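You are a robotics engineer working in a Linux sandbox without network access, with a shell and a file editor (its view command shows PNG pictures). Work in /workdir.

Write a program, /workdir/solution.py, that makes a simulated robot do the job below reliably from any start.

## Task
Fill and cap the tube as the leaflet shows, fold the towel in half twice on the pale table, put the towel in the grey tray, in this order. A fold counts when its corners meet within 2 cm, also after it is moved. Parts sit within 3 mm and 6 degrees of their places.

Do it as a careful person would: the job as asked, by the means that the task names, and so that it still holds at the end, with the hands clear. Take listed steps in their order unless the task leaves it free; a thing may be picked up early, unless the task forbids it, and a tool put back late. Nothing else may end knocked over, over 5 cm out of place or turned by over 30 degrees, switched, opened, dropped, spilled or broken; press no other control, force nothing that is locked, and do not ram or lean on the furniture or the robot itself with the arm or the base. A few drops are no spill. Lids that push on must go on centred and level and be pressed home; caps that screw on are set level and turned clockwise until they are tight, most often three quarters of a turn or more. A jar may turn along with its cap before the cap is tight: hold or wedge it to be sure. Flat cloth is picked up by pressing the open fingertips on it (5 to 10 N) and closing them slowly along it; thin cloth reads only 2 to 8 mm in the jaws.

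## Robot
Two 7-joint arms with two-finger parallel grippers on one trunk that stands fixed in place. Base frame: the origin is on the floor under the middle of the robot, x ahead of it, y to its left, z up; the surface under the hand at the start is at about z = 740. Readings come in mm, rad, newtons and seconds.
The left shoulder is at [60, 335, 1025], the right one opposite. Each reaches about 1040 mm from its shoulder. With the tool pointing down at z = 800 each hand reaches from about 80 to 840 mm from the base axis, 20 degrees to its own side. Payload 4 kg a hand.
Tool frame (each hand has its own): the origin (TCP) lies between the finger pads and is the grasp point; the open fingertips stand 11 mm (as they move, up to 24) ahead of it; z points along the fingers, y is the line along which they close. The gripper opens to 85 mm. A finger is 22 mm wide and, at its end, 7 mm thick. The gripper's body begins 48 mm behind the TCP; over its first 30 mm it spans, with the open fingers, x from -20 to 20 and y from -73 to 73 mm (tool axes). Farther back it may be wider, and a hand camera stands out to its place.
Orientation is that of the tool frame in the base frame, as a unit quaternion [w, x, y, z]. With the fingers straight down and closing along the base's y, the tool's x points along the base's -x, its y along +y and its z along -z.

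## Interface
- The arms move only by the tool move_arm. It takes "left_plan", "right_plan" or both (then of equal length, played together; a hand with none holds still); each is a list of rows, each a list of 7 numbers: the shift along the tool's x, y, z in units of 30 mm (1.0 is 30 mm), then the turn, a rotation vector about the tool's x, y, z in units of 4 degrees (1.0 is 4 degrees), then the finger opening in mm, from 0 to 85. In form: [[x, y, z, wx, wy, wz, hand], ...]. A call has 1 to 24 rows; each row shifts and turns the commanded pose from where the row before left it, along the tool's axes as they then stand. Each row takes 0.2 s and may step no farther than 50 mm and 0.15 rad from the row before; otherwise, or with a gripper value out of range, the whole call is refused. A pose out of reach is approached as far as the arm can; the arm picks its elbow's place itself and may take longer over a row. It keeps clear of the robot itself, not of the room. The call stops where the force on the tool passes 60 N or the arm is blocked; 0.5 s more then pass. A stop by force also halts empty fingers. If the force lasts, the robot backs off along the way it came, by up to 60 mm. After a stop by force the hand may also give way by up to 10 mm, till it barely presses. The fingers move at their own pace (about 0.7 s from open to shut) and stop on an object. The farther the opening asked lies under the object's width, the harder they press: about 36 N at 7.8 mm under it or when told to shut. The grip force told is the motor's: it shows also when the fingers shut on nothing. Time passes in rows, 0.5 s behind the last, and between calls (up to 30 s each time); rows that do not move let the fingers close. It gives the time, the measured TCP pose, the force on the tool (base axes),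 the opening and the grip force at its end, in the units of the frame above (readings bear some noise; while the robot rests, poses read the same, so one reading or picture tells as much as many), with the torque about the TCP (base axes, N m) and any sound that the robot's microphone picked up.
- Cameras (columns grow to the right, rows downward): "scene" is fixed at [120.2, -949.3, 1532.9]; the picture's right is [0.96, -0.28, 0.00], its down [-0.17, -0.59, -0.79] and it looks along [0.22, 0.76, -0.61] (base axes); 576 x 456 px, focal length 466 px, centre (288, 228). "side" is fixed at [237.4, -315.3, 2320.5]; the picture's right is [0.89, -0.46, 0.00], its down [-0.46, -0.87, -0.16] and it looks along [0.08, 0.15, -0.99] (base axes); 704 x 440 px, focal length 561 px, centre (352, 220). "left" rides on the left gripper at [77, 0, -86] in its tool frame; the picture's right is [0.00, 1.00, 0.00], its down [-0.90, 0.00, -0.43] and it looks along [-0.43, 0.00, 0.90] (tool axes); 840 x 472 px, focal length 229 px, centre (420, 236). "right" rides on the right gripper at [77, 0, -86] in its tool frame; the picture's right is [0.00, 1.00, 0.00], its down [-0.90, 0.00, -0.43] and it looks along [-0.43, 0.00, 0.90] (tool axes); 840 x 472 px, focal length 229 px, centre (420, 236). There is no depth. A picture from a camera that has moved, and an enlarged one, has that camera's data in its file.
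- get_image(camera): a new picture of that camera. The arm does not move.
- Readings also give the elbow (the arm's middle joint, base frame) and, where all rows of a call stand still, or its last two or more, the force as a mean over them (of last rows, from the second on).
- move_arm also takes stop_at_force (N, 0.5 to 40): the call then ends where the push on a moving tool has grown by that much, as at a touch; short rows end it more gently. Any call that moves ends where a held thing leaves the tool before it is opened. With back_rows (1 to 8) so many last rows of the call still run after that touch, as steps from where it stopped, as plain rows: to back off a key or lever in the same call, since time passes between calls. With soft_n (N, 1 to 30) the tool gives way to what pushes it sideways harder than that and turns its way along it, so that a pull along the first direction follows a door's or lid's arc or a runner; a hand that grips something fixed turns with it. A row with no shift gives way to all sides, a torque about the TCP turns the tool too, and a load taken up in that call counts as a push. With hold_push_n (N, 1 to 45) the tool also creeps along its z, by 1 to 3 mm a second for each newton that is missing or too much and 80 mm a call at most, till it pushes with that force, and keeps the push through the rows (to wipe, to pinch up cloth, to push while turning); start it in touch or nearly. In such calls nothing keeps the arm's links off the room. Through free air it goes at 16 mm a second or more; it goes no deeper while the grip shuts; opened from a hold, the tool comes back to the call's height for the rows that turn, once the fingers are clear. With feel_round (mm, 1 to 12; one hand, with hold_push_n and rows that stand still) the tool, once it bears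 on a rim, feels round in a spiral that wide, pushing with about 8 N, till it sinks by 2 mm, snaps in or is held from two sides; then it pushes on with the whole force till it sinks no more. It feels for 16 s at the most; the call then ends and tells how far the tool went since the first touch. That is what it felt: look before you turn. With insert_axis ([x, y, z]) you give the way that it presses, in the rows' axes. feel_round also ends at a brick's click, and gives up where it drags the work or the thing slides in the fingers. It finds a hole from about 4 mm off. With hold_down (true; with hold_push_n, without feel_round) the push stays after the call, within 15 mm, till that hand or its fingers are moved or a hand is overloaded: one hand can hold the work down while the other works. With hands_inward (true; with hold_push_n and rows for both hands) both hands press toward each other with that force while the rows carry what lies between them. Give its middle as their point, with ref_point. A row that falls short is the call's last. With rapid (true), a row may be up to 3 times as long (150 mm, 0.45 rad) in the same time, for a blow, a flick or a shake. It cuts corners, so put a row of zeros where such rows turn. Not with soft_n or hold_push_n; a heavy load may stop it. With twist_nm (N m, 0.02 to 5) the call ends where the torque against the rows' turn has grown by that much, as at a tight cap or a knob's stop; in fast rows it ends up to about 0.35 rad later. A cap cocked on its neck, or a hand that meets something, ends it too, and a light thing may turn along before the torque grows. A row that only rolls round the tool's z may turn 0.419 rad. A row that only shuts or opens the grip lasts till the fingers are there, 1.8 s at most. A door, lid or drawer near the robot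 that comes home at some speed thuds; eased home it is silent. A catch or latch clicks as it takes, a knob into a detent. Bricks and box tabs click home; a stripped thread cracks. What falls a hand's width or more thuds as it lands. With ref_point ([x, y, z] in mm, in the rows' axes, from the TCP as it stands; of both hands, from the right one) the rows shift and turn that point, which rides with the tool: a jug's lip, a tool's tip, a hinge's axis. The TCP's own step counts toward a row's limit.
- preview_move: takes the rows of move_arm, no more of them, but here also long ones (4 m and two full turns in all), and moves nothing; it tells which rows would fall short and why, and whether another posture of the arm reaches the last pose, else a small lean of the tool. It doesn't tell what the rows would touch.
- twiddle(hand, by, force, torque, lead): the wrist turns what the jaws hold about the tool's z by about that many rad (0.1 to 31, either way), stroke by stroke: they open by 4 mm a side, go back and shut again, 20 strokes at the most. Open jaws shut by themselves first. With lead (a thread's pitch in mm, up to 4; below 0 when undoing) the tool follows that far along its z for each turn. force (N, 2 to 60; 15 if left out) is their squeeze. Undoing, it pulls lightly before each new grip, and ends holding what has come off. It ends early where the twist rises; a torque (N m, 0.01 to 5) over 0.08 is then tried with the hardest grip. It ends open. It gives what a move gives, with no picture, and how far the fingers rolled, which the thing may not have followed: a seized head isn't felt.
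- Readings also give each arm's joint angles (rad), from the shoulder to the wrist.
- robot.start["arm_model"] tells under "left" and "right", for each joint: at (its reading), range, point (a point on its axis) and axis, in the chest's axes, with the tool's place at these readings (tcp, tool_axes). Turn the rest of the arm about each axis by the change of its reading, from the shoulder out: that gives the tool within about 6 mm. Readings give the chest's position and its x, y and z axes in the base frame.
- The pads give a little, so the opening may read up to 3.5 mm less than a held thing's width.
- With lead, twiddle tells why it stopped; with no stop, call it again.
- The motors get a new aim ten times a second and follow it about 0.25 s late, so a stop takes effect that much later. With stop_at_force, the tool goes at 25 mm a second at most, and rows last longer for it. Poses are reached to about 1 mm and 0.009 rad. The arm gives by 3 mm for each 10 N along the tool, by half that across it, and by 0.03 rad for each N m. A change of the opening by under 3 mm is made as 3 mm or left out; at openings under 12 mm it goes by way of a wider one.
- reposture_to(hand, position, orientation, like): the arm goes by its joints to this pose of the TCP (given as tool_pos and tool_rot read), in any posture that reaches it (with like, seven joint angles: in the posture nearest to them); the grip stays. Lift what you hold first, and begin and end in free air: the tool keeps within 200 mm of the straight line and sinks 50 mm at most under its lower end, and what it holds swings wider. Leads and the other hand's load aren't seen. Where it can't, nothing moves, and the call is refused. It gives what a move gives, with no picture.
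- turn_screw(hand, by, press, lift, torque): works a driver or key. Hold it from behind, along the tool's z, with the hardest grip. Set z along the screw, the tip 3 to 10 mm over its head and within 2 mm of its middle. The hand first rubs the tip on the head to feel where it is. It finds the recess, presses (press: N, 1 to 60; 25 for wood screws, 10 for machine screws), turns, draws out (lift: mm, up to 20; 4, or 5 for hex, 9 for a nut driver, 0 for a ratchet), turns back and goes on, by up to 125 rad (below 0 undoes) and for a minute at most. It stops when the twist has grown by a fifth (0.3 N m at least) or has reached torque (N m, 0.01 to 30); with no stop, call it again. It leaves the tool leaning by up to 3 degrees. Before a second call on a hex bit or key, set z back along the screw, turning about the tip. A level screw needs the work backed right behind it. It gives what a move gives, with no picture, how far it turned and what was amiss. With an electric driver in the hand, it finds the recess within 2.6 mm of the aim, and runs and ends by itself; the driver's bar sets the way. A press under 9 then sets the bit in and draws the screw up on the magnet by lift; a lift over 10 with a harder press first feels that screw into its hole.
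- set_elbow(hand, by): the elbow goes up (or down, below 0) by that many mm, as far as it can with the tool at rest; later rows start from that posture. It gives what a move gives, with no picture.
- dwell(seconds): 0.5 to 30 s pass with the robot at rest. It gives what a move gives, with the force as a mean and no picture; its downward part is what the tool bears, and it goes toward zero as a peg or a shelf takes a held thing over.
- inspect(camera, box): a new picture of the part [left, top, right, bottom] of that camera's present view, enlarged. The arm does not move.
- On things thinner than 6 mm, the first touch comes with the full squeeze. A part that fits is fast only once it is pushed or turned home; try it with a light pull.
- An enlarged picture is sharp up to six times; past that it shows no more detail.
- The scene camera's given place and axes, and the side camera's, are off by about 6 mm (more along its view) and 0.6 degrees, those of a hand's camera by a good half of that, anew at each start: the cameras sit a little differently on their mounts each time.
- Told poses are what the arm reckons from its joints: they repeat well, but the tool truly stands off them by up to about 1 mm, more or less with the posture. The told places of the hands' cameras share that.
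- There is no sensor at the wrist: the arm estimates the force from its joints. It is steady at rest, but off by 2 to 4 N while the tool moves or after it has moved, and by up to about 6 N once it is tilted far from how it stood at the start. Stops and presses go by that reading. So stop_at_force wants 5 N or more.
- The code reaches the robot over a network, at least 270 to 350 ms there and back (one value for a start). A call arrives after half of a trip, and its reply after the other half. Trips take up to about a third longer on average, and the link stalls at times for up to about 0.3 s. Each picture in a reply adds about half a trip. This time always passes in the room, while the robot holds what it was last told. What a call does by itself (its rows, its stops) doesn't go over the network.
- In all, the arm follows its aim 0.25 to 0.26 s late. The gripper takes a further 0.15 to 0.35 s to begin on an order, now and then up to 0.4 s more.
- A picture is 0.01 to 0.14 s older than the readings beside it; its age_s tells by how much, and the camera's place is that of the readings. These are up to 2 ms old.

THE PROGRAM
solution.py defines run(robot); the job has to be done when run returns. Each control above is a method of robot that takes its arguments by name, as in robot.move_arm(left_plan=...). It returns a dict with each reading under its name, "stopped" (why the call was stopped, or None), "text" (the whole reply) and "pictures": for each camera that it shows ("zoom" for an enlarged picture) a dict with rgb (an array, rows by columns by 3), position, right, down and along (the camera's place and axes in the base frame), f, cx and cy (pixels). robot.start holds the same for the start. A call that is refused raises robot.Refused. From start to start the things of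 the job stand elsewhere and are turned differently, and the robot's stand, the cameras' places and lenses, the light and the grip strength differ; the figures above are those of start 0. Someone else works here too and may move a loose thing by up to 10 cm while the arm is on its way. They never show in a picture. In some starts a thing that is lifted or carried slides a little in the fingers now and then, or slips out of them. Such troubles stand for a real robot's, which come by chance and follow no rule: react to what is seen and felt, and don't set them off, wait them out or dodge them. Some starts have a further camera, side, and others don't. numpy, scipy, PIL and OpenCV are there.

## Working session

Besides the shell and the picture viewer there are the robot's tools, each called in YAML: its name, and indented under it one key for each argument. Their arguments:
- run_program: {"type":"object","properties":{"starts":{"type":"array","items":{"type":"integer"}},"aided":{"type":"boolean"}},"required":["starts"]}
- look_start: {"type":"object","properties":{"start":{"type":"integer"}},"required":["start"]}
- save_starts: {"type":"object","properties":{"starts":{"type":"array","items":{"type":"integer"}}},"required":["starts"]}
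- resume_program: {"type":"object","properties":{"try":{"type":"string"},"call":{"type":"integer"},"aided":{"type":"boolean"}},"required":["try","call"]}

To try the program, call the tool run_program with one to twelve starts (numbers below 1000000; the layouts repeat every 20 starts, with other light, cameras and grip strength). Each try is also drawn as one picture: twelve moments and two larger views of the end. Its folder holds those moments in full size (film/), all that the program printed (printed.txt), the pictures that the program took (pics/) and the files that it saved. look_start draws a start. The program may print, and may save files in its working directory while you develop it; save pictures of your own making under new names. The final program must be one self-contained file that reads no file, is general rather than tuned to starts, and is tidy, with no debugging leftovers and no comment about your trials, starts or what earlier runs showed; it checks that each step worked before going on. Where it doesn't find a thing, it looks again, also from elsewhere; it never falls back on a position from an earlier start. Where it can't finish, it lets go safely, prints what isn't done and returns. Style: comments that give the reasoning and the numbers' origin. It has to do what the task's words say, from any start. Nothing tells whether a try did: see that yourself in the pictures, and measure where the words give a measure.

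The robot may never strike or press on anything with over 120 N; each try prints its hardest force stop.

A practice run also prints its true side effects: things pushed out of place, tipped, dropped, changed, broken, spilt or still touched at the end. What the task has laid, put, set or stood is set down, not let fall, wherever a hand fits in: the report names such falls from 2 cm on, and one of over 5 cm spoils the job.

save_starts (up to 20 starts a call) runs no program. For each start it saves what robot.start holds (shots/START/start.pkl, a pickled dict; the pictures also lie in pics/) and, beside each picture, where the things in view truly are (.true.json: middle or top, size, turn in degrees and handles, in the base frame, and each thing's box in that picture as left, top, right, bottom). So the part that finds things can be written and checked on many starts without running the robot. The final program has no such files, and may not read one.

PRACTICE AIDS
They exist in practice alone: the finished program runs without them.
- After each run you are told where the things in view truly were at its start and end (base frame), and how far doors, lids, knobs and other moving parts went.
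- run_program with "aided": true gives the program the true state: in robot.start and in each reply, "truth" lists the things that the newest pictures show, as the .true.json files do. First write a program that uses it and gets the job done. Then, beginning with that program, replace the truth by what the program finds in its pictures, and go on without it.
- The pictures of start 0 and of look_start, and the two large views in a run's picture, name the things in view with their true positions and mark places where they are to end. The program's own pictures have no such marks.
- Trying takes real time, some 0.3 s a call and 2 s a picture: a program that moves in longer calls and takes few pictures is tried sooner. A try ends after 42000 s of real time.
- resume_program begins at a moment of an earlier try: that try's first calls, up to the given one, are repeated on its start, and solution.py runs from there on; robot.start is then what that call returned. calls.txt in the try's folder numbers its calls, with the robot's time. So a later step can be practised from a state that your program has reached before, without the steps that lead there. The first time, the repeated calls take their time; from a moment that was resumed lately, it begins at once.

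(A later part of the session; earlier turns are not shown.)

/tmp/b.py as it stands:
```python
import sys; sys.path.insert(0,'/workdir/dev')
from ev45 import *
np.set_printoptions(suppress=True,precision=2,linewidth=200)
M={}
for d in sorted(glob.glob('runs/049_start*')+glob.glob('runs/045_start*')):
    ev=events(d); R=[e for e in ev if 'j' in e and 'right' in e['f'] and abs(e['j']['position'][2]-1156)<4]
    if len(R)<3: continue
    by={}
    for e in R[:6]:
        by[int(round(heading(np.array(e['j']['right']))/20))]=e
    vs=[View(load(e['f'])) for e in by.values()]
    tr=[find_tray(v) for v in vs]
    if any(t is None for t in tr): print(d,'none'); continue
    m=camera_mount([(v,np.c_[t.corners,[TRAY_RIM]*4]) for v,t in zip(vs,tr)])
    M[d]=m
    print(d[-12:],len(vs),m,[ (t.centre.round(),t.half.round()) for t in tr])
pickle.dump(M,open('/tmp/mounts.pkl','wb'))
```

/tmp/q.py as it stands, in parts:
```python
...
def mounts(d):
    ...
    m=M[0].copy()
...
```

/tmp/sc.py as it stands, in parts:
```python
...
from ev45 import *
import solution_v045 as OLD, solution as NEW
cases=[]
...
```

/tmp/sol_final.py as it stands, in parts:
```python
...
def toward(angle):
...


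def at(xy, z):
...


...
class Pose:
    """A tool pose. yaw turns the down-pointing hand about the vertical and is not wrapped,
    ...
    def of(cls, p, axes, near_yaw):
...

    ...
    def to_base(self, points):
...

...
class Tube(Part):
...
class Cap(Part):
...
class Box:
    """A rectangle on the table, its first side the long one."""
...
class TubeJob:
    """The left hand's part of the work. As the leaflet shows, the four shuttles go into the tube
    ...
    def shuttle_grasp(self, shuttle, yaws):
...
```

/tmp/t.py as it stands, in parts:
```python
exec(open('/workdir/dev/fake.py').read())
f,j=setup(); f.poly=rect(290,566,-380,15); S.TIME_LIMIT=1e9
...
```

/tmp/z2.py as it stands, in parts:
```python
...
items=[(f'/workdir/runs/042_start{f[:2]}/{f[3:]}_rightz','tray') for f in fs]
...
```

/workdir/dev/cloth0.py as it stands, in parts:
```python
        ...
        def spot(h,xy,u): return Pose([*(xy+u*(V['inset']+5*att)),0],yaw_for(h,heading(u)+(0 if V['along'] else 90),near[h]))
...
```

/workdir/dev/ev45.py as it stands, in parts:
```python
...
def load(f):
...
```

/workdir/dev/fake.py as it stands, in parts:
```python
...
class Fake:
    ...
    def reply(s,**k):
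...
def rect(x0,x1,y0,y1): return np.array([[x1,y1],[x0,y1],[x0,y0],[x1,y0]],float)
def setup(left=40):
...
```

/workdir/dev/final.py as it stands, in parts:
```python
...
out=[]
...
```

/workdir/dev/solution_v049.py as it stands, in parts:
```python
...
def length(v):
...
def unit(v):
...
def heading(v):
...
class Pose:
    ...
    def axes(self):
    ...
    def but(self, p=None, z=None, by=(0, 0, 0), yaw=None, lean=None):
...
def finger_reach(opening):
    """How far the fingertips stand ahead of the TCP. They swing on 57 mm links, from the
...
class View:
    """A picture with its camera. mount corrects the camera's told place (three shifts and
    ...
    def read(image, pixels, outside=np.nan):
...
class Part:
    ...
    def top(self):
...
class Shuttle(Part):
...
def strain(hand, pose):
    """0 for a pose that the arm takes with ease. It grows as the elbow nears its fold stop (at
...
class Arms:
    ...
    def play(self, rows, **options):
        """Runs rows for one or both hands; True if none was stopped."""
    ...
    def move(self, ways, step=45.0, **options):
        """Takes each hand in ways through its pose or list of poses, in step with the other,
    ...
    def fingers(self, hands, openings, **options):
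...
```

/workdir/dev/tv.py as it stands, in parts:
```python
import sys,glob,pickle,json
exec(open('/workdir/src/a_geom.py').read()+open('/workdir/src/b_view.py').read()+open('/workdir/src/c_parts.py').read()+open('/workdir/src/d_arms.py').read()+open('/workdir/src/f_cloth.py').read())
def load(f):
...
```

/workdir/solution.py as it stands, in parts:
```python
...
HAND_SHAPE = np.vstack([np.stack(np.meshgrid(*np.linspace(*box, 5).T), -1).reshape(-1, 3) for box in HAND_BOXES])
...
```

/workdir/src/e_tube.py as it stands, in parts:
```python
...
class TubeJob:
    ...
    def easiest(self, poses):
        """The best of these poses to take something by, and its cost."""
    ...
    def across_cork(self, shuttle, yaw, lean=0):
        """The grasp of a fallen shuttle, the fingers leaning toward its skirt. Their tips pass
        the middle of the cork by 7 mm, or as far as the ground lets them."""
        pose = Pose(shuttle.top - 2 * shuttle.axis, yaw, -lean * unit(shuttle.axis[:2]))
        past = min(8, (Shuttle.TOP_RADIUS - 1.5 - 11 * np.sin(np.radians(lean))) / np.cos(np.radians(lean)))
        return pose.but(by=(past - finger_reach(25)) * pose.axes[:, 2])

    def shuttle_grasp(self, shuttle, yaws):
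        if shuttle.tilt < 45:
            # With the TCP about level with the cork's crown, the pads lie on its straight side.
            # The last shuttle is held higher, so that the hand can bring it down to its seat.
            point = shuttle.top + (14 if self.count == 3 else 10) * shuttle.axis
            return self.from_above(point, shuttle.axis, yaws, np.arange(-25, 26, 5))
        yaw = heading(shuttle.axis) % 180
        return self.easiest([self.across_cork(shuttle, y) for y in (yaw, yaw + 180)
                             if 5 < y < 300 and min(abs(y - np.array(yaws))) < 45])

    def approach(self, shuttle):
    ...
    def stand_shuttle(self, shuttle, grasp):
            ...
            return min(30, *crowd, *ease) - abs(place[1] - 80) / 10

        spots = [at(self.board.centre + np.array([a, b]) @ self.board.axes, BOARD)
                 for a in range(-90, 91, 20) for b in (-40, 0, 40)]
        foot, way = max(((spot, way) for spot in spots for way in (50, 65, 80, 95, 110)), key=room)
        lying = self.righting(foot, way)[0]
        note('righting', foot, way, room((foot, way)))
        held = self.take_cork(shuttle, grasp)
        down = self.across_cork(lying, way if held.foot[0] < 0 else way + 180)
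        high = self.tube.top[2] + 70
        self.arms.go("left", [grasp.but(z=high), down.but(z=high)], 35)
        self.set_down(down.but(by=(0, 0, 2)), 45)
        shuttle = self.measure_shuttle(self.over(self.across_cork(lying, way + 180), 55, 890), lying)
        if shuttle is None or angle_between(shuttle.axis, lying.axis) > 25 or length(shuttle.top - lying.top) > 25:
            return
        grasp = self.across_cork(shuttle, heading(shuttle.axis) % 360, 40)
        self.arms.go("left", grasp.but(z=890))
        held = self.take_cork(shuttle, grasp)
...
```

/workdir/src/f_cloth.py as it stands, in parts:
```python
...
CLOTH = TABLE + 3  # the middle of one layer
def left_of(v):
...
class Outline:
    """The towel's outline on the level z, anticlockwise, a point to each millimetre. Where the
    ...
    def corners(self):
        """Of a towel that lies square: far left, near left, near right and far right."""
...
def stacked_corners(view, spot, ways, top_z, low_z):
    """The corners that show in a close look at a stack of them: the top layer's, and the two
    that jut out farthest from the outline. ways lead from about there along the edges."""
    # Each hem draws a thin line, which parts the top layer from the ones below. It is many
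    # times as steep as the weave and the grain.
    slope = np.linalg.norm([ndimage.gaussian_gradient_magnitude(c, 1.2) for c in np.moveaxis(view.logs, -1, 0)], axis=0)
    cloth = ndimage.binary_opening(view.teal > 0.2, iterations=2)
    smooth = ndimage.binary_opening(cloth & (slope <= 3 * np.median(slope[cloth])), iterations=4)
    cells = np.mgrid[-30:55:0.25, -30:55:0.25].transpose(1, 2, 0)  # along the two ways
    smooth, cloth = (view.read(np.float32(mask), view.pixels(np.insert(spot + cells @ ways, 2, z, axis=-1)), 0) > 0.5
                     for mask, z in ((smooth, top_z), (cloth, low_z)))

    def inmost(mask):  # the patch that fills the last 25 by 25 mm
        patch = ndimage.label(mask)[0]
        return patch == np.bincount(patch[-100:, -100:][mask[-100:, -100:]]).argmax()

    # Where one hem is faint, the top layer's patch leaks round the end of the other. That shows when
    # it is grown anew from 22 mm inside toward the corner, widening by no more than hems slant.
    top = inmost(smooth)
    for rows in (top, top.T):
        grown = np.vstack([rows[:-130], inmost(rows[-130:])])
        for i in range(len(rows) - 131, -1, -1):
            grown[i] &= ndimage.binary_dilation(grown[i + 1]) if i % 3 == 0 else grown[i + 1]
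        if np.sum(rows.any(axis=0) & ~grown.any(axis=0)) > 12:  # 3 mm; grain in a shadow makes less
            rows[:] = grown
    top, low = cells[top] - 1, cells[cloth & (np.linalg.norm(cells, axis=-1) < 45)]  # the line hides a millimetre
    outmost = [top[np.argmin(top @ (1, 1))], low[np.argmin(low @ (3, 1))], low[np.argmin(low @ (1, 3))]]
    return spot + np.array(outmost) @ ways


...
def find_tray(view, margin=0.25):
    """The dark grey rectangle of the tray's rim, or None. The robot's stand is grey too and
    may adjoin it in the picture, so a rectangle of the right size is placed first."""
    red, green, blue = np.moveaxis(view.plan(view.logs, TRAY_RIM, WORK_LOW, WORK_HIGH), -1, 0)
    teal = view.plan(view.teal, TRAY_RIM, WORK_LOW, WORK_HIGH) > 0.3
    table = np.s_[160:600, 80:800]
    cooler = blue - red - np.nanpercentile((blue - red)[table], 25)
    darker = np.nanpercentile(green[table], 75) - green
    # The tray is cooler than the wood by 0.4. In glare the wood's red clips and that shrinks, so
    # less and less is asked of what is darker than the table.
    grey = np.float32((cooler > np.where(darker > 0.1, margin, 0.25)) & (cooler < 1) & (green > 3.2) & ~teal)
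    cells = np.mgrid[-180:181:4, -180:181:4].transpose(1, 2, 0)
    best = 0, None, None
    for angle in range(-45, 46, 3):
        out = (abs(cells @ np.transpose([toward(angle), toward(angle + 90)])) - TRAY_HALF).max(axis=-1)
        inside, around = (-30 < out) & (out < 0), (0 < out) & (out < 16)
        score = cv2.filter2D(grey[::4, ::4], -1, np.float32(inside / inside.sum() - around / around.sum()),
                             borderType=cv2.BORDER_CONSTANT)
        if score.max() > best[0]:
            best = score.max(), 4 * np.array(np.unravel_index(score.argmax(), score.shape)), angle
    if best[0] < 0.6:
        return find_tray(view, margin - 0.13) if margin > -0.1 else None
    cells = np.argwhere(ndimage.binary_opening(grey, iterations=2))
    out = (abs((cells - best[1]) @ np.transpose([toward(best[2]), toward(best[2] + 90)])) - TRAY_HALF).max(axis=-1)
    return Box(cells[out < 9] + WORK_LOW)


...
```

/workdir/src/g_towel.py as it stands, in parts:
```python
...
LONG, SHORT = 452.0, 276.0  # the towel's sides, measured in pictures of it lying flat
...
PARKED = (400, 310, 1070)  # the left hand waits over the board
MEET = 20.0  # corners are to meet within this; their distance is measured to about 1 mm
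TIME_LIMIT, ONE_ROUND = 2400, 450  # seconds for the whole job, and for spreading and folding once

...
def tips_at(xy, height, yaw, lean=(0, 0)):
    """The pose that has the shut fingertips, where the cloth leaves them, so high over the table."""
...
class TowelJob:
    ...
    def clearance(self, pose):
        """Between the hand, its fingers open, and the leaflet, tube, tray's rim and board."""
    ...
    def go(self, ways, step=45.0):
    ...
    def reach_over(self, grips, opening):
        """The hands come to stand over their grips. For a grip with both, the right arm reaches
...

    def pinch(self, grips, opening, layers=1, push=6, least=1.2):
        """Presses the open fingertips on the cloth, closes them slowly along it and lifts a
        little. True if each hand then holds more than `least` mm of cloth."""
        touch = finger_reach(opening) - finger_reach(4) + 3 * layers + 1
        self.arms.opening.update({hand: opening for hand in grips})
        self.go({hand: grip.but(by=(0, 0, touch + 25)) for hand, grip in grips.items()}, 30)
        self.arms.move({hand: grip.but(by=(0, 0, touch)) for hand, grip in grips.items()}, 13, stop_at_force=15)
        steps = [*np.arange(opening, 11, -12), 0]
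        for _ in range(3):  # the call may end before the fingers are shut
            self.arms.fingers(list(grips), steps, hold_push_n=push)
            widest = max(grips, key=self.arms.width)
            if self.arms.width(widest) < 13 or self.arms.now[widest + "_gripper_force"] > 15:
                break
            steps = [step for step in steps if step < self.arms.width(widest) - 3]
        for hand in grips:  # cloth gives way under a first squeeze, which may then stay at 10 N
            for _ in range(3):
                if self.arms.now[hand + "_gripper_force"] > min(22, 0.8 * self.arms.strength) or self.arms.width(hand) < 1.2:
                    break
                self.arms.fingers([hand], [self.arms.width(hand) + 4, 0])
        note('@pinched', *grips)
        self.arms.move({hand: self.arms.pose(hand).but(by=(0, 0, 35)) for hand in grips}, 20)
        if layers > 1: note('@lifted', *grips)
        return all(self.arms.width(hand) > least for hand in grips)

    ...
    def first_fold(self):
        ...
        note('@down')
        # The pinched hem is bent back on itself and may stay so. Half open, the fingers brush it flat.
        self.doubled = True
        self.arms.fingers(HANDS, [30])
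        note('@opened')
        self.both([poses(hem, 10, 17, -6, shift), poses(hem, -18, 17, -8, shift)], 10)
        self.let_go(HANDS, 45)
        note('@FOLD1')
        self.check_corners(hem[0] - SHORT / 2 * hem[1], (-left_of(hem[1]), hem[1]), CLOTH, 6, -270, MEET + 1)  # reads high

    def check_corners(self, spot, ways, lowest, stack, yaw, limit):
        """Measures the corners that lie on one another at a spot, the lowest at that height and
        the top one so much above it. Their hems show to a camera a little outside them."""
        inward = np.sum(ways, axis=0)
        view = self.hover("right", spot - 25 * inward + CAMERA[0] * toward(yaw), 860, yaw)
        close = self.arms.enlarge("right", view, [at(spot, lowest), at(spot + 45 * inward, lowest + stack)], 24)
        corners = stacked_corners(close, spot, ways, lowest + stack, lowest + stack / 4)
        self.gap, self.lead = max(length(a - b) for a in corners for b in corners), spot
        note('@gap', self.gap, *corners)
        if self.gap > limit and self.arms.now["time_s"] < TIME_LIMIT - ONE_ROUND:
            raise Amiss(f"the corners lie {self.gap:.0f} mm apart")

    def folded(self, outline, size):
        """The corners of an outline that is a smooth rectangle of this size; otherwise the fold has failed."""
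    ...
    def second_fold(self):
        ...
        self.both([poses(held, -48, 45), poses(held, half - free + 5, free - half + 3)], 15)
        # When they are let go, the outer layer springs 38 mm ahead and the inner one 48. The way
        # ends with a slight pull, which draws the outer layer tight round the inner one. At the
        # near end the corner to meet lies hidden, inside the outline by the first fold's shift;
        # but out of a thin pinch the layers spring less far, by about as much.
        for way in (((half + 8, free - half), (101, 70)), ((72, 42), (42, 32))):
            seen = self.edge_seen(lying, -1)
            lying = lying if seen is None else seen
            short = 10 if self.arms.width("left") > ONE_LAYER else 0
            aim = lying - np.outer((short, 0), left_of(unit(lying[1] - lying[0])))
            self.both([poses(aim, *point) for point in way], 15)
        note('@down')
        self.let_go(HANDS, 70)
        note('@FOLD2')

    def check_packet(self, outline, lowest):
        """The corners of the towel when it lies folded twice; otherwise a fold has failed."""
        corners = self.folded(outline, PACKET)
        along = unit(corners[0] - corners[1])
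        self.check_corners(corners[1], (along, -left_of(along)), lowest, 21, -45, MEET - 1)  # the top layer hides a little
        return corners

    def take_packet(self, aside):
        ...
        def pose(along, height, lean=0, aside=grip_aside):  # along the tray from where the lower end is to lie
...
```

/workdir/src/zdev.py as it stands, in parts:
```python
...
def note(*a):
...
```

View /tmp/m1.png

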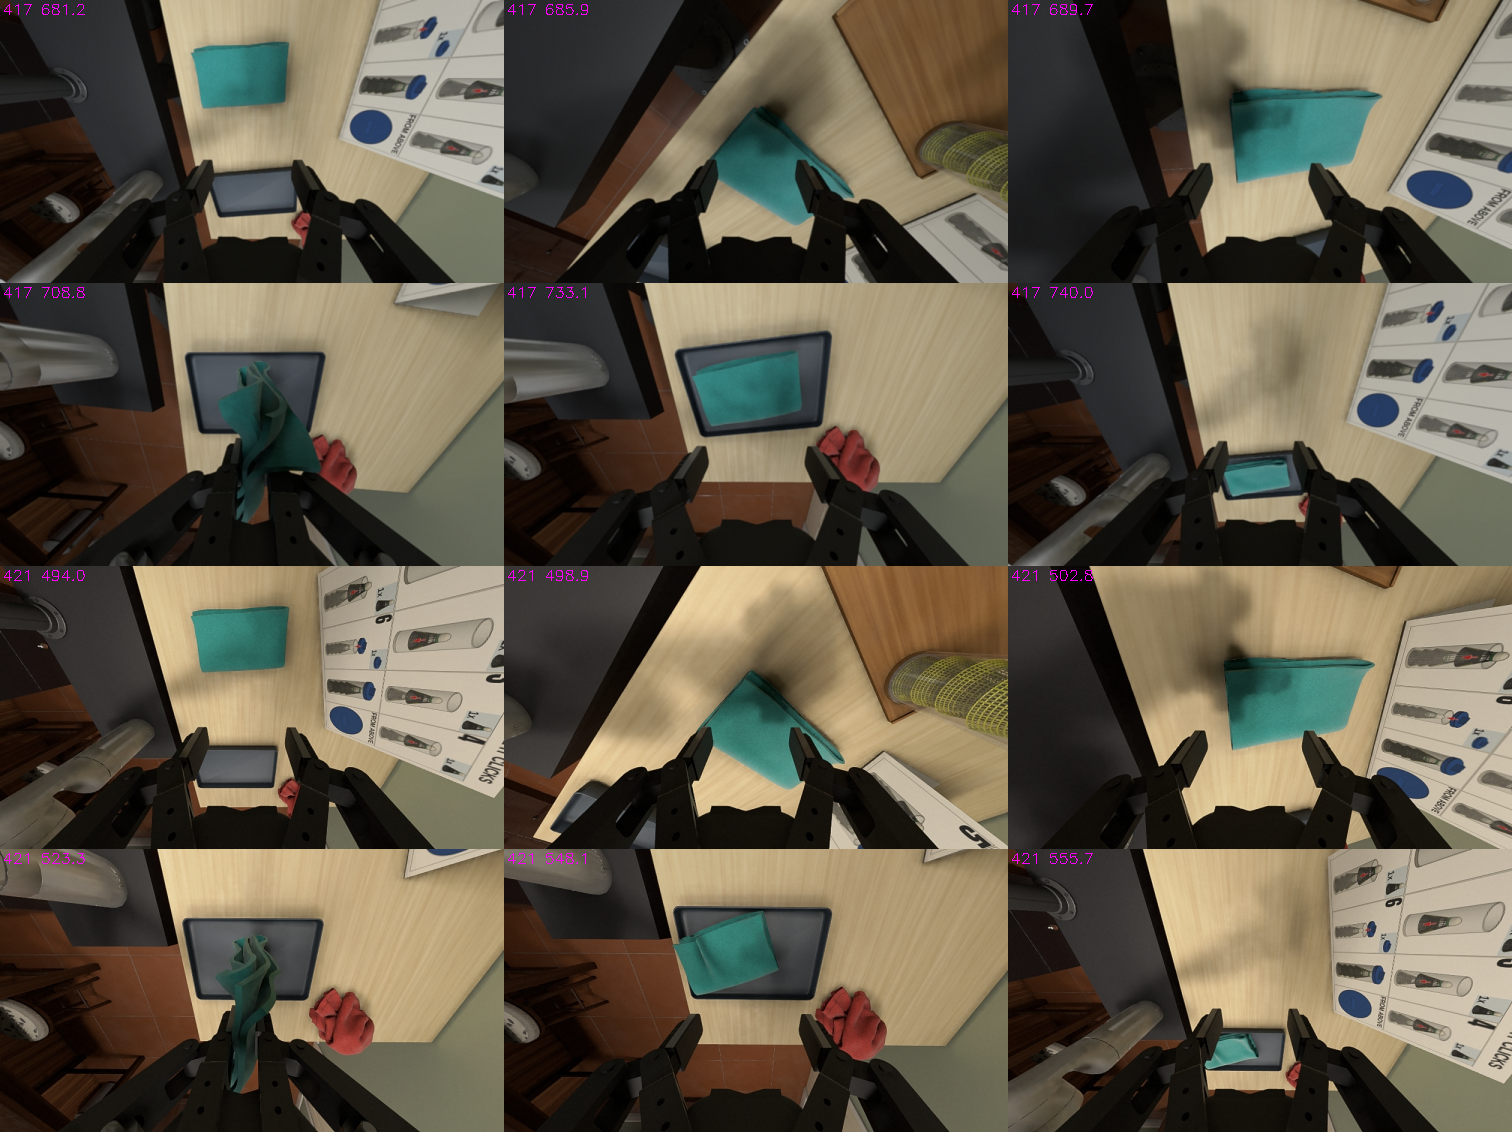

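```bash
cd /workdir && python - <<'E'
def sub(p,*pairs):
    s=open(p).read()
    for old,new in pairs:
        assert s.count(old)==1,(p,old,s.count(old))
        s=s.replace(old,new)
    open(p,'w').write(s)
sub('src/f_cloth.py',
("""    cells = np.argwhere(ndimage.binary_opening(grey, iterations=2))
""","""    cells = np.argwhere(ndimage.binary_opening(grey, iterations=2) & (darker > 0.5))  # the rim is, and no glare
"""),
("""    cloth = ndimage.binary_opening(view.teal > 0.2, iterations=2)
""","""    # A blue cast makes the cloth more teal, and the tray a quarter as much.
    cloth = ndimage.binary_opening(view.teal > max(0.2, np.percentile(view.teal, 85) / 3), iterations=2)
"""),
("""    outmost = [top[np.argmin(top @ (1, 1))], low[np.argmin(low @ (3, 1))], low[np.argmin(low @ (1, 3))]]
""","""    outmost = [top[np.argmin(top @ (1, 1))], *(low[np.argmin(low @ way)] for way in ((3, 1), (1, 3), (1, 7)))]
"""),
("""the top layer's, and the two
    that jut""","""the top layer's, and those
    that jut"""))
sub('src/e_tube.py',
("""        past = min(8, (Shuttle.TOP_RADIUS - 1.5 - 11 * np.sin(np.radians(lean))) / np.cos(np.radians(lean)))
""","""        past = min(8, (Shuttle.TOP_RADIUS - 1.5 - 11 * np.sin(np.radians(abs(lean)))) / np.cos(np.radians(lean)))
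"""),
("""        return self.easiest([self.across_cork(shuttle, y) for y in (yaw, yaw + 180)
                             if 5 < y < 300 and min(abs(y - np.array(yaws))) < 45])
""","""        # Close to the shoulder the arm only gets there with a lean; one of over 20 degrees would touch the skirt.
        return self.easiest([self.across_cork(shuttle, y, lean) for y in (yaw, yaw + 180) for lean in (0, -10, -20, 10, 20)
                             if 5 < y < 300 and min(abs(y - np.array(yaws))) < 45])
"""),
("""        down = self.across_cork(lying, way if held.foot[0] < 0 else way + 180)
""","""        down = self.across_cork(lying, way if held.foot[0] < 0 else way + 180, -grasp.lean @ unit(shuttle.axis[:2]))
"""))
sub('src/g_towel.py',
("""    def pinch(self, grips, opening, layers=1, push=6, least=1.2):
        \"\"\"Presses the open fingertips on the cloth, closes them slowly along it and lifts a
        little. True if each hand then holds more than `least` mm of cloth.\"\"\"
        touch = finger_reach(opening) - finger_reach(4) + 3 * layers + 1
        self.arms.opening.update({hand: opening for hand in grips})
        self.go({hand: grip.but(by=(0, 0, touch + 25)) for hand, grip in grips.items()}, 30)
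        self.arms.move({hand: grip.but(by=(0, 0, touch)) for hand, grip in grips.items()}, 13, stop_at_force=15)
""","""    def touch_down(self, grips, opening, layers):
        touch = finger_reach(opening) - finger_reach(4) + 3 * layers + 1
        self.arms.opening.update({hand: opening for hand in grips})
        self.go({hand: grip.but(by=(0, 0, touch + 25)) for hand, grip in grips.items()}, 30)
        self.arms.move({hand: grip.but(by=(0, 0, touch)) for hand, grip in grips.items()}, 13, stop_at_force=15)

    def pinch(self, grips, opening, layers=1, push=6, least=1.2):
        \"\"\"Presses the open fingertips on the cloth, closes them slowly along it and lifts a
        little. True if each hand then holds more than `least` mm of cloth.\"\"\"
        self.touch_down(grips, opening, layers)
"""),
("""        self.check_corners(hem[0] - SHORT / 2 * hem[1], (-left_of(hem[1]), hem[1]), CLOTH, 6, -270, MEET + 1)  # reads high

    def check_corners(self, spot, ways, lowest, stack, yaw, limit):
        \"\"\"Measures the corners that lie on one another at a spot, the lowest at that height and
        the top one so much above it. Their hems show to a camera a little outside them.\"\"\"
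""","""        self.measure_corners(hem[0] - SHORT / 2 * hem[1], (-left_of(hem[1]), hem[1]), CLOTH, 6, -270)
        self.check_gap(MEET + 1)  # two layers read a little far apart

    def measure_corners(self, spot, ways, lowest, stack, yaw):
        \"\"\"The corners that lie on one another at a spot, the lowest at that height and the top one,
        which comes first, so much above it. Their hems show to a camera a little outside them.\"\"\"
"""),
("""        note('@gap', self.gap, *corners)
        if self.gap > limit""","""        note('@gap', self.gap, *corners)
        return corners

    def check_gap(self, limit):
        if self.gap > limit"""),
("""short = 10 if self.arms.width""","""short = 8 if self.arms.width"""),
("""    def check_packet(self, outline, lowest):
""","""    def draw_out(self, corner, ways, lowest):
        \"\"\"Draws the top layer 8 mm toward the hems under it. One fingertip pins the strip that those
        show, and stays put while the other closes in. The lean bridges the step between them.\"\"\"
        along, inward = ways
        grips = [tips_at(corner + 22 * along + 7 * inward, lowest - CLOTH, heading(along) - 180, 6 * inward - lean * along)
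                 for lean in (0, 8)]
        grip = min(grips, key=lambda grip: strain("right", grip) + length(grip.lean) / 6)
        if self.clearance(grip) < 0:
            return
        print(f"Drawing the top layer out: the corners lie {self.gap:.0f} mm apart.")
        self.reach_over({"right": grip}, 34)
        self.touch_down({"right": grip}, 34, 4)
        self.arms.fingers(["right"], [34] * 4, hold_push_n=6)
        outward = (-inward @ grip.axes[:2] / 30).tolist()  # 1 mm a row, half of what the jaws close
        self.arms.play({"right": [[*outward, 0, 0, 0, opening] for opening in (30, 30, 26, 26)]}, hold_push_n=6)
        self.arms.opening["right"] = 26
        self.go({"right": self.arms.pose("right").but(by=(0, 0, 60))}, 20)
        self.arms.opening["right"] = 85

    def check_packet(self, outline, lowest):
"""),
("""        self.check_corners(corners[1], (along, -left_of(along)), lowest, 21, -45, MEET - 1)  # the top layer hides a little
        return corners
""","""        ways, limit = (along, -left_of(along)), MEET - 1  # the top layer hides a little
        for tries_left in (2, 1, 0):
            top, *lower = self.measure_corners(corners[1], ways, lowest, 21, -45)
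            strip = max((top - corner) @ ways[1] for corner in lower)
            if self.gap <= limit or not tries_left or not 14 < strip < 33:  # wide enough for a fingertip, yet mendable
                break
            self.draw_out(top, ways, lowest)
        self.check_gap(limit)
        return corners
"""))
E
python dev/final.py; python /tmp/b.py | sed 's/array//g' | cut -c1-190
cat > /tmp/g.py <<'E'
import sys; sys.path.insert(0,'/workdir/dev')
from ev45 import *
import solution_v049 as OLD, solution as NEW
M=pickle.load(open('/tmp/mounts.pkl','rb')); Z=pickle.load(open('/tmp/zs.pkl','rb'))
TR={402:18.1,405:13,407:14.4,410:14,411:17.7,417:15,419:17.8,421:14.1,435:15.3,444:21.8}
for k,(d,f,pf,t,yaw,eye) in enumerate(Z):
    m=M.get(d,np.zeros(6)); v=View(load(f),m); fold1=yaw<0
    o=Outline(View(load(pf),m),CLOTH+5,eye[:2]+25*np.array([1,1 if fold1 else -1]))
    ways=np.array([[1.,0],[0,1. if fold1 else -1]]); spot=eye[:2]+25*ways.sum(0)
    if not fold1:
        r=o.corners; a=unit(r[0]-r[1])
        if abs(heading(a))<25: ways=np.array([a,-left_of(a)])
    tray=spot[1]<-280 and not fold1
    low=CLOTH+(4 if tray else 0); st=6 if fold1 else 21
    g=[]
    for S in (OLD,NEW):
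        c=S.stacked_corners(v,spot,tuple(ways),low+st,low+st/4); g.append(max(length(a-b) for a in c for b in c))
    last='049' in d and (k+1==len(Z) or Z[k+1][0]!=d)
    if abs(g[0]-g[1])>.4 or last: print(d[-12:],int(t),'F1' if fold1 else 'TR' if tray else 'F2','%.1f %.1f'%tuple(g),TR.get(int(d[-3:])) if last else '')
E
python /tmp/g.py; sed -i 's/solution_v045 as OLD/solution_v049 as OLD/' /tmp/sc.py; python /tmp/sc.py 2>&1 | grep "true [0-9]" | awk '{d=$4-$3; if (d>0.4||d<-0.4) print; e+=$4-$6; n++} END {print n, e/n}'
```

```text
undefined: []
unused: ['clear', 'green']
unused in rings {'arc'}
2024 lines, longest 125
045_start300 3 [-0.57  1.83  0.92 -0.1   0.06  0.04] [(([ 416., -486.]), ([156., 102.])), (([ 422., -488.]), ([155., 102.])), (([ 420., -484.]), ([156., 102.]))]
045_start301 2 [-0.06  0.63 -4.6  -0.19 -0.62 -0.12] [(([ 380., -503.]), ([156., 102.])), (([ 381., -500.]), ([155., 101.]))]
045_start303 3 [-0.74  1.74 -0.01 -0.13  0.02  0.01] [(([ 423., -508.]), ([160., 105.])), (([ 428., -511.]), ([160., 105.])), (([ 427., -507.]), ([160., 105.]))]
045_start304 3 [-1.52  0.15 -0.4  -0.09  0.02  0.01] [(([ 403., -483.]), ([156., 102.])), (([ 404., -487.]), ([155., 102.])), (([ 405., -485.]), ([155., 101.]))]
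045_start306 3 [-0.18  0.67  2.05 -0.11  0.02  0.02] [(([ 377., -476.]), ([159., 104.])), (([ 381., -478.]), ([159., 104.])), (([ 380., -475.]), ([159., 104.]))]
045_start309 3 [-0.6   2.34 -1.43 -0.04 -0.16  0.13] [(([ 472., -447.]), ([154., 100.])), (([ 476., -450.]), ([152.,  99.])), (([ 477., -447.]), ([154., 100.]))]
045_start312 4 [ 6.39  1.48  3.22 -0.08  0.08  0.34] [(([ 385., -534.]), ([158., 104.])), (([ 384., -533.]), ([158., 104.])), (([ 395., -520.]), ([158., 104.])), (([ 384., -521.]), ([158., 1
045_start313 3 [-1.6   5.55  3.07 -0.16  0.01  0.04] [(([ 417., -465.]), ([161., 105.])), (([ 431., -473.]), ([161., 105.])), (([ 428., -463.]), ([161., 105.]))]
045_start315 3 [ 1.31 -2.04 -0.93 -0.04  0.14 -0.09] [(([ 413., -487.]), ([160., 105.])), (([ 411., -481.]), ([160., 105.])), (([ 409., -486.]), ([160., 105.]))]
045_start316 4 [ 1.55 -0.96  1.72 -0.11  0.19 -0.25] [(([ 379., -511.]), ([160., 104.])), (([ 379., -512.]), ([159., 104.])), (([ 382., -507.]), ([159., 105.])), (([ 379., -509.]), ([160., 1
045_start318 3 [-0.58 -0.54 -4.28 -0.11  0.18 -0.01] [(([ 402., -498.]), ([154., 101.])), (([ 401., -497.]), ([154., 101.])), (([ 400., -498.]), ([154., 100.]))]
049_start402 3 [ 1.03 -1.74 -4.82  0.05  0.18 -0.  ] [(([ 403., -485.]), ([157., 102.])), (([ 398., -479.]), ([156., 102.])), (([ 397., -485.]), ([157., 102.]))]
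049_start405 3 [ 1.06  3.65  1.2  -0.17 -0.03  0.14] [(([ 433., -438.]), ([156., 102.])), (([ 444., -439.]), ([156., 102.])), (([ 439., -434.]), ([156., 102.]))]
049_start407 3 [-0.03  2.    0.45  0.04 -0.21 -0.07] [(([ 472., -443.]), ([157., 102.])), (([ 475., -448.]), ([155., 102.])), (([ 476., -444.]), ([155., 102.]))]
049_start410 3 [ 1.88 -0.04  0.16 -0.01  0.06 -0.01] [(([ 386., -511.]), ([158., 103.])), (([ 387., -506.]), ([158., 103.])), (([ 384., -508.]), ([158., 103.]))]
049_start411 3 [-3.98  0.16  0.89 -0.11  0.    0.02] [(([ 400., -512.]), ([160., 105.])), (([ 399., -520.]), ([159., 105.])), (([ 404., -516.]), ([160., 105.]))]
049_start417 4 [-0.29  1.32  0.18 -0.07 -0.18 -0.04] [(([ 450., -382.]), ([159., 104.])), (([ 450., -381.]), ([158., 103.])), (([ 452., -386.]), ([158., 103.])), (([ 454., -383.]), ([158., 1
049_start419 3 [-0.92 -1.21 -2.43  0.02  0.06 -0.12] [(([ 395., -484.]), ([158., 104.])), (([ 391., -485.]), ([158., 103.])), (([ 392., -487.]), ([158., 103.]))]
049_start421 3 [ 3.33  0.98  1.3  -0.12  0.22  0.02] [(([ 381., -506.]), ([159., 104.])), (([ 388., -498.]), ([158., 104.])), (([ 380., -498.]), ([159., 103.]))]
049_start428 3 [-0.92 -0.24  1.81 -0.13  0.01  0.  ] [(([ 422., -437.]), ([155., 102.])), (([ 424., -440.]), ([154., 101.])), (([ 424., -438.]), ([156., 101.]))]
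049_start435 3 [-1.22 -0.29 -1.51 -0.07  0.1   0.08] [(([ 412., -484.]), ([156., 102.])), (([ 411., -484.]), ([155., 102.])), (([ 411., -484.]), ([156., 101.]))]
049_start444 3 [-0.31 -1.69 -1.3   0.02  0.07 -0.02] [(([ 405., -485.]), ([156., 102.])), (([ 402., -484.]), ([156., 102.])), (([ 402., -487.]), ([156., 102.]))]
045_start303 501 F2 12.3 12.8 
045_start303 553 TR 13.7 47.0 
045_start304 484 F2 12.4 23.1 
045_start306 751 F2 28.4 44.6 
045_start306 989 F2 32.3 43.5 
045_start312 629 TR 21.0 47.0 
045_start313 704 F2 19.4 40.8 
045_start313 756 TR 21.8 30.5 
045_start313 1580 TR 17.4 44.4 
045_start318 1394 TR 16.8 50.4 
049_start402 504 F2 22.3 27.4 
049_start402 814 TR 17.5 17.5 18.1
049_start405 552 TR 22.0 23.6 
049_start405 1346 F2 10.2 10.8 
049_start405 1397 TR 13.9 13.9 13
049_start407 594 TR 12.9 12.8 14.4
049_start410 508 F2 15.8 16.3 
049_start410 561 TR 51.8 16.8 
049_start410 829 F2 19.9 22.5 
049_start410 1117 F2 14.3 15.8 
049_start410 1169 TR 44.3 24.4 
049_start410 2012 TR 46.0 14.4 14
049_start411 494 F2 8.7 43.6 
049_start411 545 TR 8.5 43.5 17.7
049_start417 459 F2 20.7 49.0 
049_start417 686 F2 15.4 36.1 
049_start417 1036 TR 14.9 15.0 15
049_start419 651 F2 22.0 37.8 
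049_start419 1037 TR 17.2 17.8 17.8
049_start421 499 F2 11.8 21.4 
049_start421 1221 TR 18.4 18.6 14.1
049_start428 2443 F1 13.5 13.5 None
049_start435 483 F2 23.8 38.7 
049_start435 818 F2 9.3 30.6 
049_start435 870 TR 13.5 43.4 15.3
049_start444 427 F1 17.8 24.3 
049_start444 1193 TR 18.4 18.4 21.8
043:108/393 F1 17.0 22.7 true 15 *
043:108/452 F2 16.8 18.7 true 17 *
043:109/252 F1 8.5 9.1 true 7 
043:109/326 F1 8.2 9.0 true 7 
043:115/319 F2 11.6 12.3 true 15 
044:125/122 F2 11.0 36.6 true 10 *
044:125/143 F2 13.7 36.4 true 11 *
044:134/160 F2 20.8 21.4 true 20 
044:139/120 F2 14.8 15.7 true 14 
65 1.60154
```

```bash
cd /workdir && python - <<'E'
def sub(p,*pairs):
    s=open(p).read()
    for old,new in pairs:
        assert s.count(old)==1,(p,old,s.count(old))
        s=s.replace(old,new)
    open(p,'w').write(s)
sub('src/f_cloth.py',
("""*(low[np.argmin(low @ way)] for way in ((3, 1), (1, 3), (1, 7)))]""","""low[np.argmin(low @ (3, 1))], low[np.argmin(low @ (1, 3))]]"""),
("""the top layer's, and those
    that jut""","""the top layer's, and the two
    that jut"""),
("""  # the rim is, and no glare""","""  # the dark rim, without glare"""))
sub('src/g_towel.py',
("""        ways, limit = (along, -left_of(along)), MEET - 1  # the top layer hides a little
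""","""        ways = along, -left_of(along)
"""),
("""            if self.gap <= limit or not tries_left or not 14 < strip < 33:  # wide enough for a fingertip, yet mendable
                break
            self.draw_out(top, ways, lowest)
        self.check_gap(limit)
""","""            # A reading near the limit is bettered too, if the strip has room for a fingertip.
            if self.gap < MEET - 2.5 or not tries_left or not 14 < strip < 33:
                break
            self.draw_out(top, ways, lowest)
        self.check_gap(MEET - 1)  # the top layer hides a little
"""),
("their distance is measured to about 1 mm","their distance is measured to 1 to 3 mm"),
("TIME_LIMIT, ONE_ROUND = 2400, 450","TIME_LIMIT, ONE_ROUND = 1000, 100"))
E
python dev/final.py; python /tmp/g.py; cat dev/fake.py
```

```text
undefined: []
unused: ['clear', 'green']
unused in rings {'arc'}
2025 lines, longest 125
045_start312 629 TR 21.0 18.7 
045_start313 704 F2 19.4 18.9 
045_start315 993 F1 20.3 19.8 
049_start402 814 TR 17.5 17.5 18.1
049_start405 552 TR 22.0 22.6 
049_start405 1397 TR 13.9 13.9 13
049_start407 594 TR 12.9 12.8 14.4
049_start410 561 TR 51.8 16.6 
049_start410 1169 TR 44.3 16.5 
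049_start410 2012 TR 46.0 14.2 14
049_start411 545 TR 8.5 8.5 17.7
049_start417 1036 TR 14.9 15.0 15
049_start419 1037 TR 17.2 17.2 17.8
049_start421 1221 TR 18.4 18.4 14.1
049_start428 2443 F1 13.5 13.5 None
049_start435 870 TR 13.5 13.5 15.3
049_start444 1193 TR 18.4 18.4 21.8
"""a kinematic stand-in for the robot with a painted towel: catches Python errors and strained poses"""
import sys,os,numpy as np,cv2
sys.path.insert(0,'/workdir'); import solution as S
from scipy.spatial.transform import Rotation as R
class Fake:
    class Refused(Exception): pass
    def __init__(s):
        s.P={'left':np.array([400,260,1070.]),'right':np.array([420,-300,1100.])}
        s.R={'left':S.Pose([0,0,0],90).axes,'right':S.Pose([0,0,0],-90).axes}; s.w={'left':85,'right':85}; s.t=0; s.poly=None; s.held=4.4
        s.tray=np.array([420,-480]); s.start=s.reply()
    def reply(s,**k):
        r=dict(time_s=s.t,stopped=None,text='',pictures={},truth=[dict(name='towel',own_corners=[[*p,743] for p in (s.poly if s.poly is not None else np.zeros((4,2)))[:4]])])
        for h in s.P:
            x,y,z,w=R.from_matrix(s.R[h]).as_quat()
            r.update({h+'_tool_pos':list(s.P[h]),h+'_tool_rot':[w,x,y,z],h+'_grip_width':max(s.w[h],s.held),h+'_gripper_force':30,h+'_force':[0,0,0],h+'_joint angles':[0.1]*7,h+'_elbow':S.SHOULDER[h]+[0,0,400]})
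        r.update(k); return r
    def move_arm(s,**k):
        for h in s.P:
            rows=k.get(h+'_plan',[]); assert len(rows)<=24; worst=0
            for r in rows:
                assert np.linalg.norm(r[:3])*30<=50 and np.linalg.norm(r[3:6])*4<=8.6*(3 if k.get('rapid') else 1) and 0<=r[6]<=85 or k.get('rapid'),r
                s.P[h]=s.P[h]+s.R[h]@np.array(r[:3])*30; s.R[h]=s.R[h]@R.from_rotvec(np.radians(4*np.array(r[3:6]))).as_matrix(); s.w[h]=r[6]
                worst=max(worst,S.strain(h,S.Pose.of(s.P[h],s.R[h],0)))
            if worst>2.5: print('STRAIN',h,round(worst,1),s.P[h].round())
        s.t+=1+0.2*len(k.get('left_plan') or k['right_plan']); return s.reply()
    def reposture_to(s,hand,position,orientation,like):
        s.P[hand]=np.array(position); s.R[hand]=R.from_quat(np.roll(orientation,-1)).as_matrix(); return s.reply()
    def dwell(s,seconds): s.t+=seconds; return s.reply()
    def pic(s,h):
        Rm=s.R[h]; p=dict(position=s.P[h]+Rm@[77,0,-86],right=Rm@[0,1,0],down=Rm@S.unit([-.9,0,-.43]),along=Rm@S.unit([-.43,0,.9]),f=229,cx=420,cy=236,rgb=np.zeros((472,840,3),np.uint8))
        v=S.View(p); q=v.on_level(np.stack(np.meshgrid(np.arange(840)+.5,np.arange(472)+.5),-1),746)[...,:2]
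        im=np.zeros((472,840,3),np.uint8)+np.uint8([220,195,150]); im[(abs(q-s.tray)<[160,105]).all(-1)]=(90,90,95)
        m=np.zeros((2000,2000),np.uint8); cv2.fillPoly(m,[np.int32(np.array(s.poly)+1000)],1); i=np.clip(np.int32(q+1000),0,1999)
        im[m[i[...,1],i[...,0]]>0]=(70,170,155); p['rgb']=im; return p
    def get_image(s,camera): return dict(pictures={camera:s.pic(camera)},text='')
    def inspect(s,camera,box): return dict(pictures={'zoom':s.pic(camera)},text='')
def rect(x0,x1,y0,y1): return np.array([[x1,y1],[x0,y1],[x0,y0],[x1,y0]],float)
def setup(left=40):
    os.makedirs('/tmp/fk',exist_ok=True); os.chdir('/tmp/fk')
    f=Fake(); r=f
    if hasattr(S,'Rec'): r=S.REC=S.Rec(f); S.REC.f=sys.stdout; S.LIMIT[0]=1e9
    a=S.Arms(r); a.yaw={'left':90,'right':-90}
    class T: foot=np.array([520,left+130,748.])
    j=S.TowelJob(a,S.Box(rect(260,570,left+15,left+205)),T); j.tray=S.Box(rect(260,580,-585,-375)); j.far=555; j.limit=585; j.leaflet=np.array([680.,-110]),np.array([1.,0])
    return f,j
```

```bash
cd /workdir && cat > /tmp/t3.py <<'E'
exec(open('/workdir/dev/fake.py').read())
np.set_printoptions(suppress=True,precision=1)
S.TIME_LIMIT=1e9
for left,c,low,ang,tray in ((40,(325,15),743,0,None),(130,(290,105),743,5,None),(40,(290,15),743,-5,None),(40,(272,-445),747,0,(384,-503)),(40,(276,-430),747,0,(384,-486)),(40,(296,-409),747,-15,(392,-485)),(40,(338,-342),747,6,(451,-383)),(40,(284,-459),747,10,(403,-485))):
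    f,j=setup(left); j.left=left
    if tray: j.tray=S.Box(np.array(tray)+rect(-158,158,-103,103)@np.array([S.toward(ang),S.toward(ang+90)]))
    f.poly=rect(324,550,-108,28); j.gap=21
    f.P['left']=np.array([400,310,1070.]); f.R['left']=S.Pose([0,0,0],180).axes; j.arms.yaw['left']=180
    f.P['right']=np.array([c[0]+30,c[1]-30,860.]); f.R['right']=S.Pose([0,0,0],-45).axes; j.arms.yaw['right']=-45; j.arms.now=f.reply()
    old=f.move_arm; log=[]
    def mv(**k):
        r=old(**k); p=S.Pose.of(f.P['right'],f.R['right'],-180); w=f.w['right']
        if p.p[2]<790: log.append((p.to_base([0,-w/2,S.finger_reach(w)]).round(1).tolist(),p.to_base([0,w/2,S.finger_reach(w)]).round(1).tolist(),round(S.strain('right',p),1),round(j.clearance(p)),p.lean.round().tolist()))
        return r
    f.move_arm=mv
    a=S.toward(ang); j.draw_out(np.array(c,float),(a,-S.left_of(a)),low); print(c,f.t,*log,sep='\n   ')
# fallen shuttle as in the last batch
f,j=setup(); t=S.TubeJob(j.arms); t.board=S.Box(rect(273,463,80,390)); t.board=S.Box(rect(213,523,140,330)); t.tube=S.Tube(np.array([450,184,748.])); t.cap=S.Cap(np.array([264,187,748.])); t.count=3
for h in (190,0,100,270):
    ax=S.at(69.3*S.toward(h),-18); sh=S.Shuttle(np.array([262,387,740+30.6])-S.at(35*S.toward(h),0),ax)
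    g=t.shuttle_grasp(sh,np.arange(15,271,15)); g0=t.across_cork(sh,g.yaw)
    print(h,sh.top.round(),g.p,g.yaw,g.lean,'strain',round(S.strain('left',g),1),'upright',round(S.strain('left',g0),1),'lean',-g.lean@S.unit(sh.axis[:2]))
    for z in (890,990,1010): print('   ',z,round(S.strain('left',g.but(z=z)),1),end='')
    print()
sh=S.Shuttle(np.array([420,400,740+30.6]),S.at(69.3*S.toward(200),-18)); g=t.shuttle_grasp(sh,np.arange(15,271,15)); print(g.lean,g.yaw)
E
python /tmp/t3.py; python /tmp/t.py
```

```text
Drawing the top layer out: the corners lie 21 mm apart.
(325, 15)
   13.200000000000003
   ([347.0, 25.0, 751.2], [347.0, -8.8, 754.8], 0.0, 20, [-0.0, -6.0])
   ([347.0, 25.0, 751.2], [347.0, -8.8, 754.8], 0.0, 20, [-0.0, -6.0])
   ([347.0, 25.0, 751.0], [347.0, -0.9, 753.7], 0.0, 17, [-0.0, -6.0])
Drawing the top layer out: the corners lie 21 mm apart.
(290, 105)
   13.000000000000004
   ([311.0, 116.9, 751.2], [314.0, 83.2, 754.8], 0.0, 18, [1.0, -6.0])
   ([311.0, 116.9, 751.2], [314.0, 83.2, 754.8], 0.0, 18, [1.0, -6.0])
   ([311.0, 116.9, 751.0], [313.3, 91.1, 753.7], 0.0, 14, [1.0, -6.0])
Drawing the top layer out: the corners lie 21 mm apart.
(290, 15)
   13.200000000000003
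   ([312.8, 23.1, 751.2], [309.8, -10.6, 754.8], 0.0, 21, [-1.0, -6.0])
   ([312.8, 23.1, 751.2], [309.8, -10.6, 754.8], 0.0, 21, [-1.0, -6.0])
   ([312.8, 23.0, 751.0], [310.5, -2.7, 753.7], 0.0, 18, [-1.0, -6.0])
Drawing the top layer out: the corners lie 21 mm apart.
(272, -445)
   13.200000000000003
   ([294.0, -435.0, 755.2], [294.3, -468.8, 758.8], 0.0, 3, [-8.0, -6.0])
   ([294.0, -435.0, 755.2], [294.3, -468.8, 758.8], 0.0, 3, [-8.0, -6.0])
   ([294.0, -435.0, 755.0], [294.2, -460.9, 757.7], 0.0, -1, [-8.0, -6.0])
Drawing the top layer out: the corners lie 21 mm apart.
(276, -430)
   13.200000000000003
   ([298.0, -420.0, 755.2], [298.3, -453.8, 758.8], 0.0, 4, [-8.0, -6.0])
   ([298.0, -420.0, 755.2], [298.3, -453.8, 758.8], 0.0, 4, [-8.0, -6.0])
   ([298.0, -420.0, 755.0], [298.2, -445.9, 757.7], 0.0, 1, [-8.0, -6.0])
Drawing the top layer out: the corners lie 21 mm apart.
(296, -409)
   13.600000000000003
   ([319.8, -405.0, 755.2], [311.1, -437.7, 758.8], 0.0, 11, [-2.0, -6.0])
   ([319.8, -405.0, 755.2], [311.1, -437.7, 758.8], 0.0, 11, [-2.0, -6.0])
   ([319.8, -405.1, 755.0], [313.1, -430.0, 757.7], 0.0, 7, [-2.0, -6.0])
Drawing the top layer out: the corners lie 21 mm apart.
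(338, -342)
   13.000000000000004
   ([358.8, -329.7, 755.2], [362.4, -363.4, 758.8], 0.0, 7, [1.0, -6.0])
   ([358.8, -329.7, 755.2], [362.4, -363.4, 758.8], 0.0, 7, [1.0, -6.0])
   ([358.8, -329.8, 755.0], [361.5, -355.5, 757.7], 0.0, 4, [1.0, -6.0])
Drawing the top layer out: the corners lie 21 mm apart.
(284, -459)
   12.800000000000002
   ([304.0, -445.3, 755.2], [310.1, -478.6, 758.8], 0.0, 13, [-7.0, -7.0])
   ([304.0, -445.3, 755.2], [310.1, -478.6, 758.8], 0.0, 13, [-7.0, -7.0])
   ([303.9, -445.4, 755.0], [308.6, -470.8, 757.7], 0.0, 9, [-7.0, -7.0])
190 [228. 381. 753.] [235.3 382.3 768.1] 190.0 [-19.7  -3.5] strain 0.0 upright 9.1 lean -20.0
    890 0.0    990 0.2    1010 0.4
0 [296. 387. 753.] [297.3 387.  768.6] 180.0 [-10.  -0.] strain 0.0 upright 2.9 lean 10.0
    890 0.0    990 0.2    1010 0.4
100 [256. 421. 753.] [255.4 424.5 768.1] 100.0 [  3.5 -19.7] strain 1.1 upright 5.5 lean 20.000000000000004
    890 0.0    990 0.6    1010 0.7
270 [262. 353. 753.] [262.  359.9 768.1] 89.99999999999999 [ -0. -20.] strain 3.2 upright 6.5 lean -20.0
    890 0.0    990 0.9    1010 1.0
[-0. -0.] 199.99999999999997
Folded twice, the corners 7 mm apart.
---- doubled True
the time ran out
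---- tail
the time ran out
230.70000000000007
```

```bash
cd /workdir && python - <<'E'
p='src/g_towel.py'; s=open(p).read()
old="        if self.clearance(grip) < 0:\n"; assert s.count(old)==1
s=s.replace(old,"        if self.clearance(grip) < -4:  # the fingers stand 10 mm a side narrower than in HAND_SHAPE\n")
s=s.replace("TIME_LIMIT, ONE_ROUND = 1000, 100","TIME_LIMIT, ONE_ROUND = 970, 100")
open(p,'w').write(s)
E
python dev/final.py && python /tmp/t3.py | tail -3 && python /tmp/t.py | head -1 && cp solution.py dev/solution_v050.py
grep -n "^TIME_LIMIT" solution.py
```

```text
undefined: []
unused: ['clear', 'green']
unused in rings {'arc'}
2025 lines, longest 125
270 [262. 353. 753.] [262.  359.9 768.1] 89.99999999999999 [ -0. -20.] strain 3.2 upright 6.5 lean -20.0
    890 0.0    990 0.9    1010 1.0
[-0. -0.] 199.99999999999997
Folded twice, the corners 7 mm apart.
1359:TIME_LIMIT, ONE_ROUND = 970, 100  # seconds for the whole job, and for spreading and folding once
```

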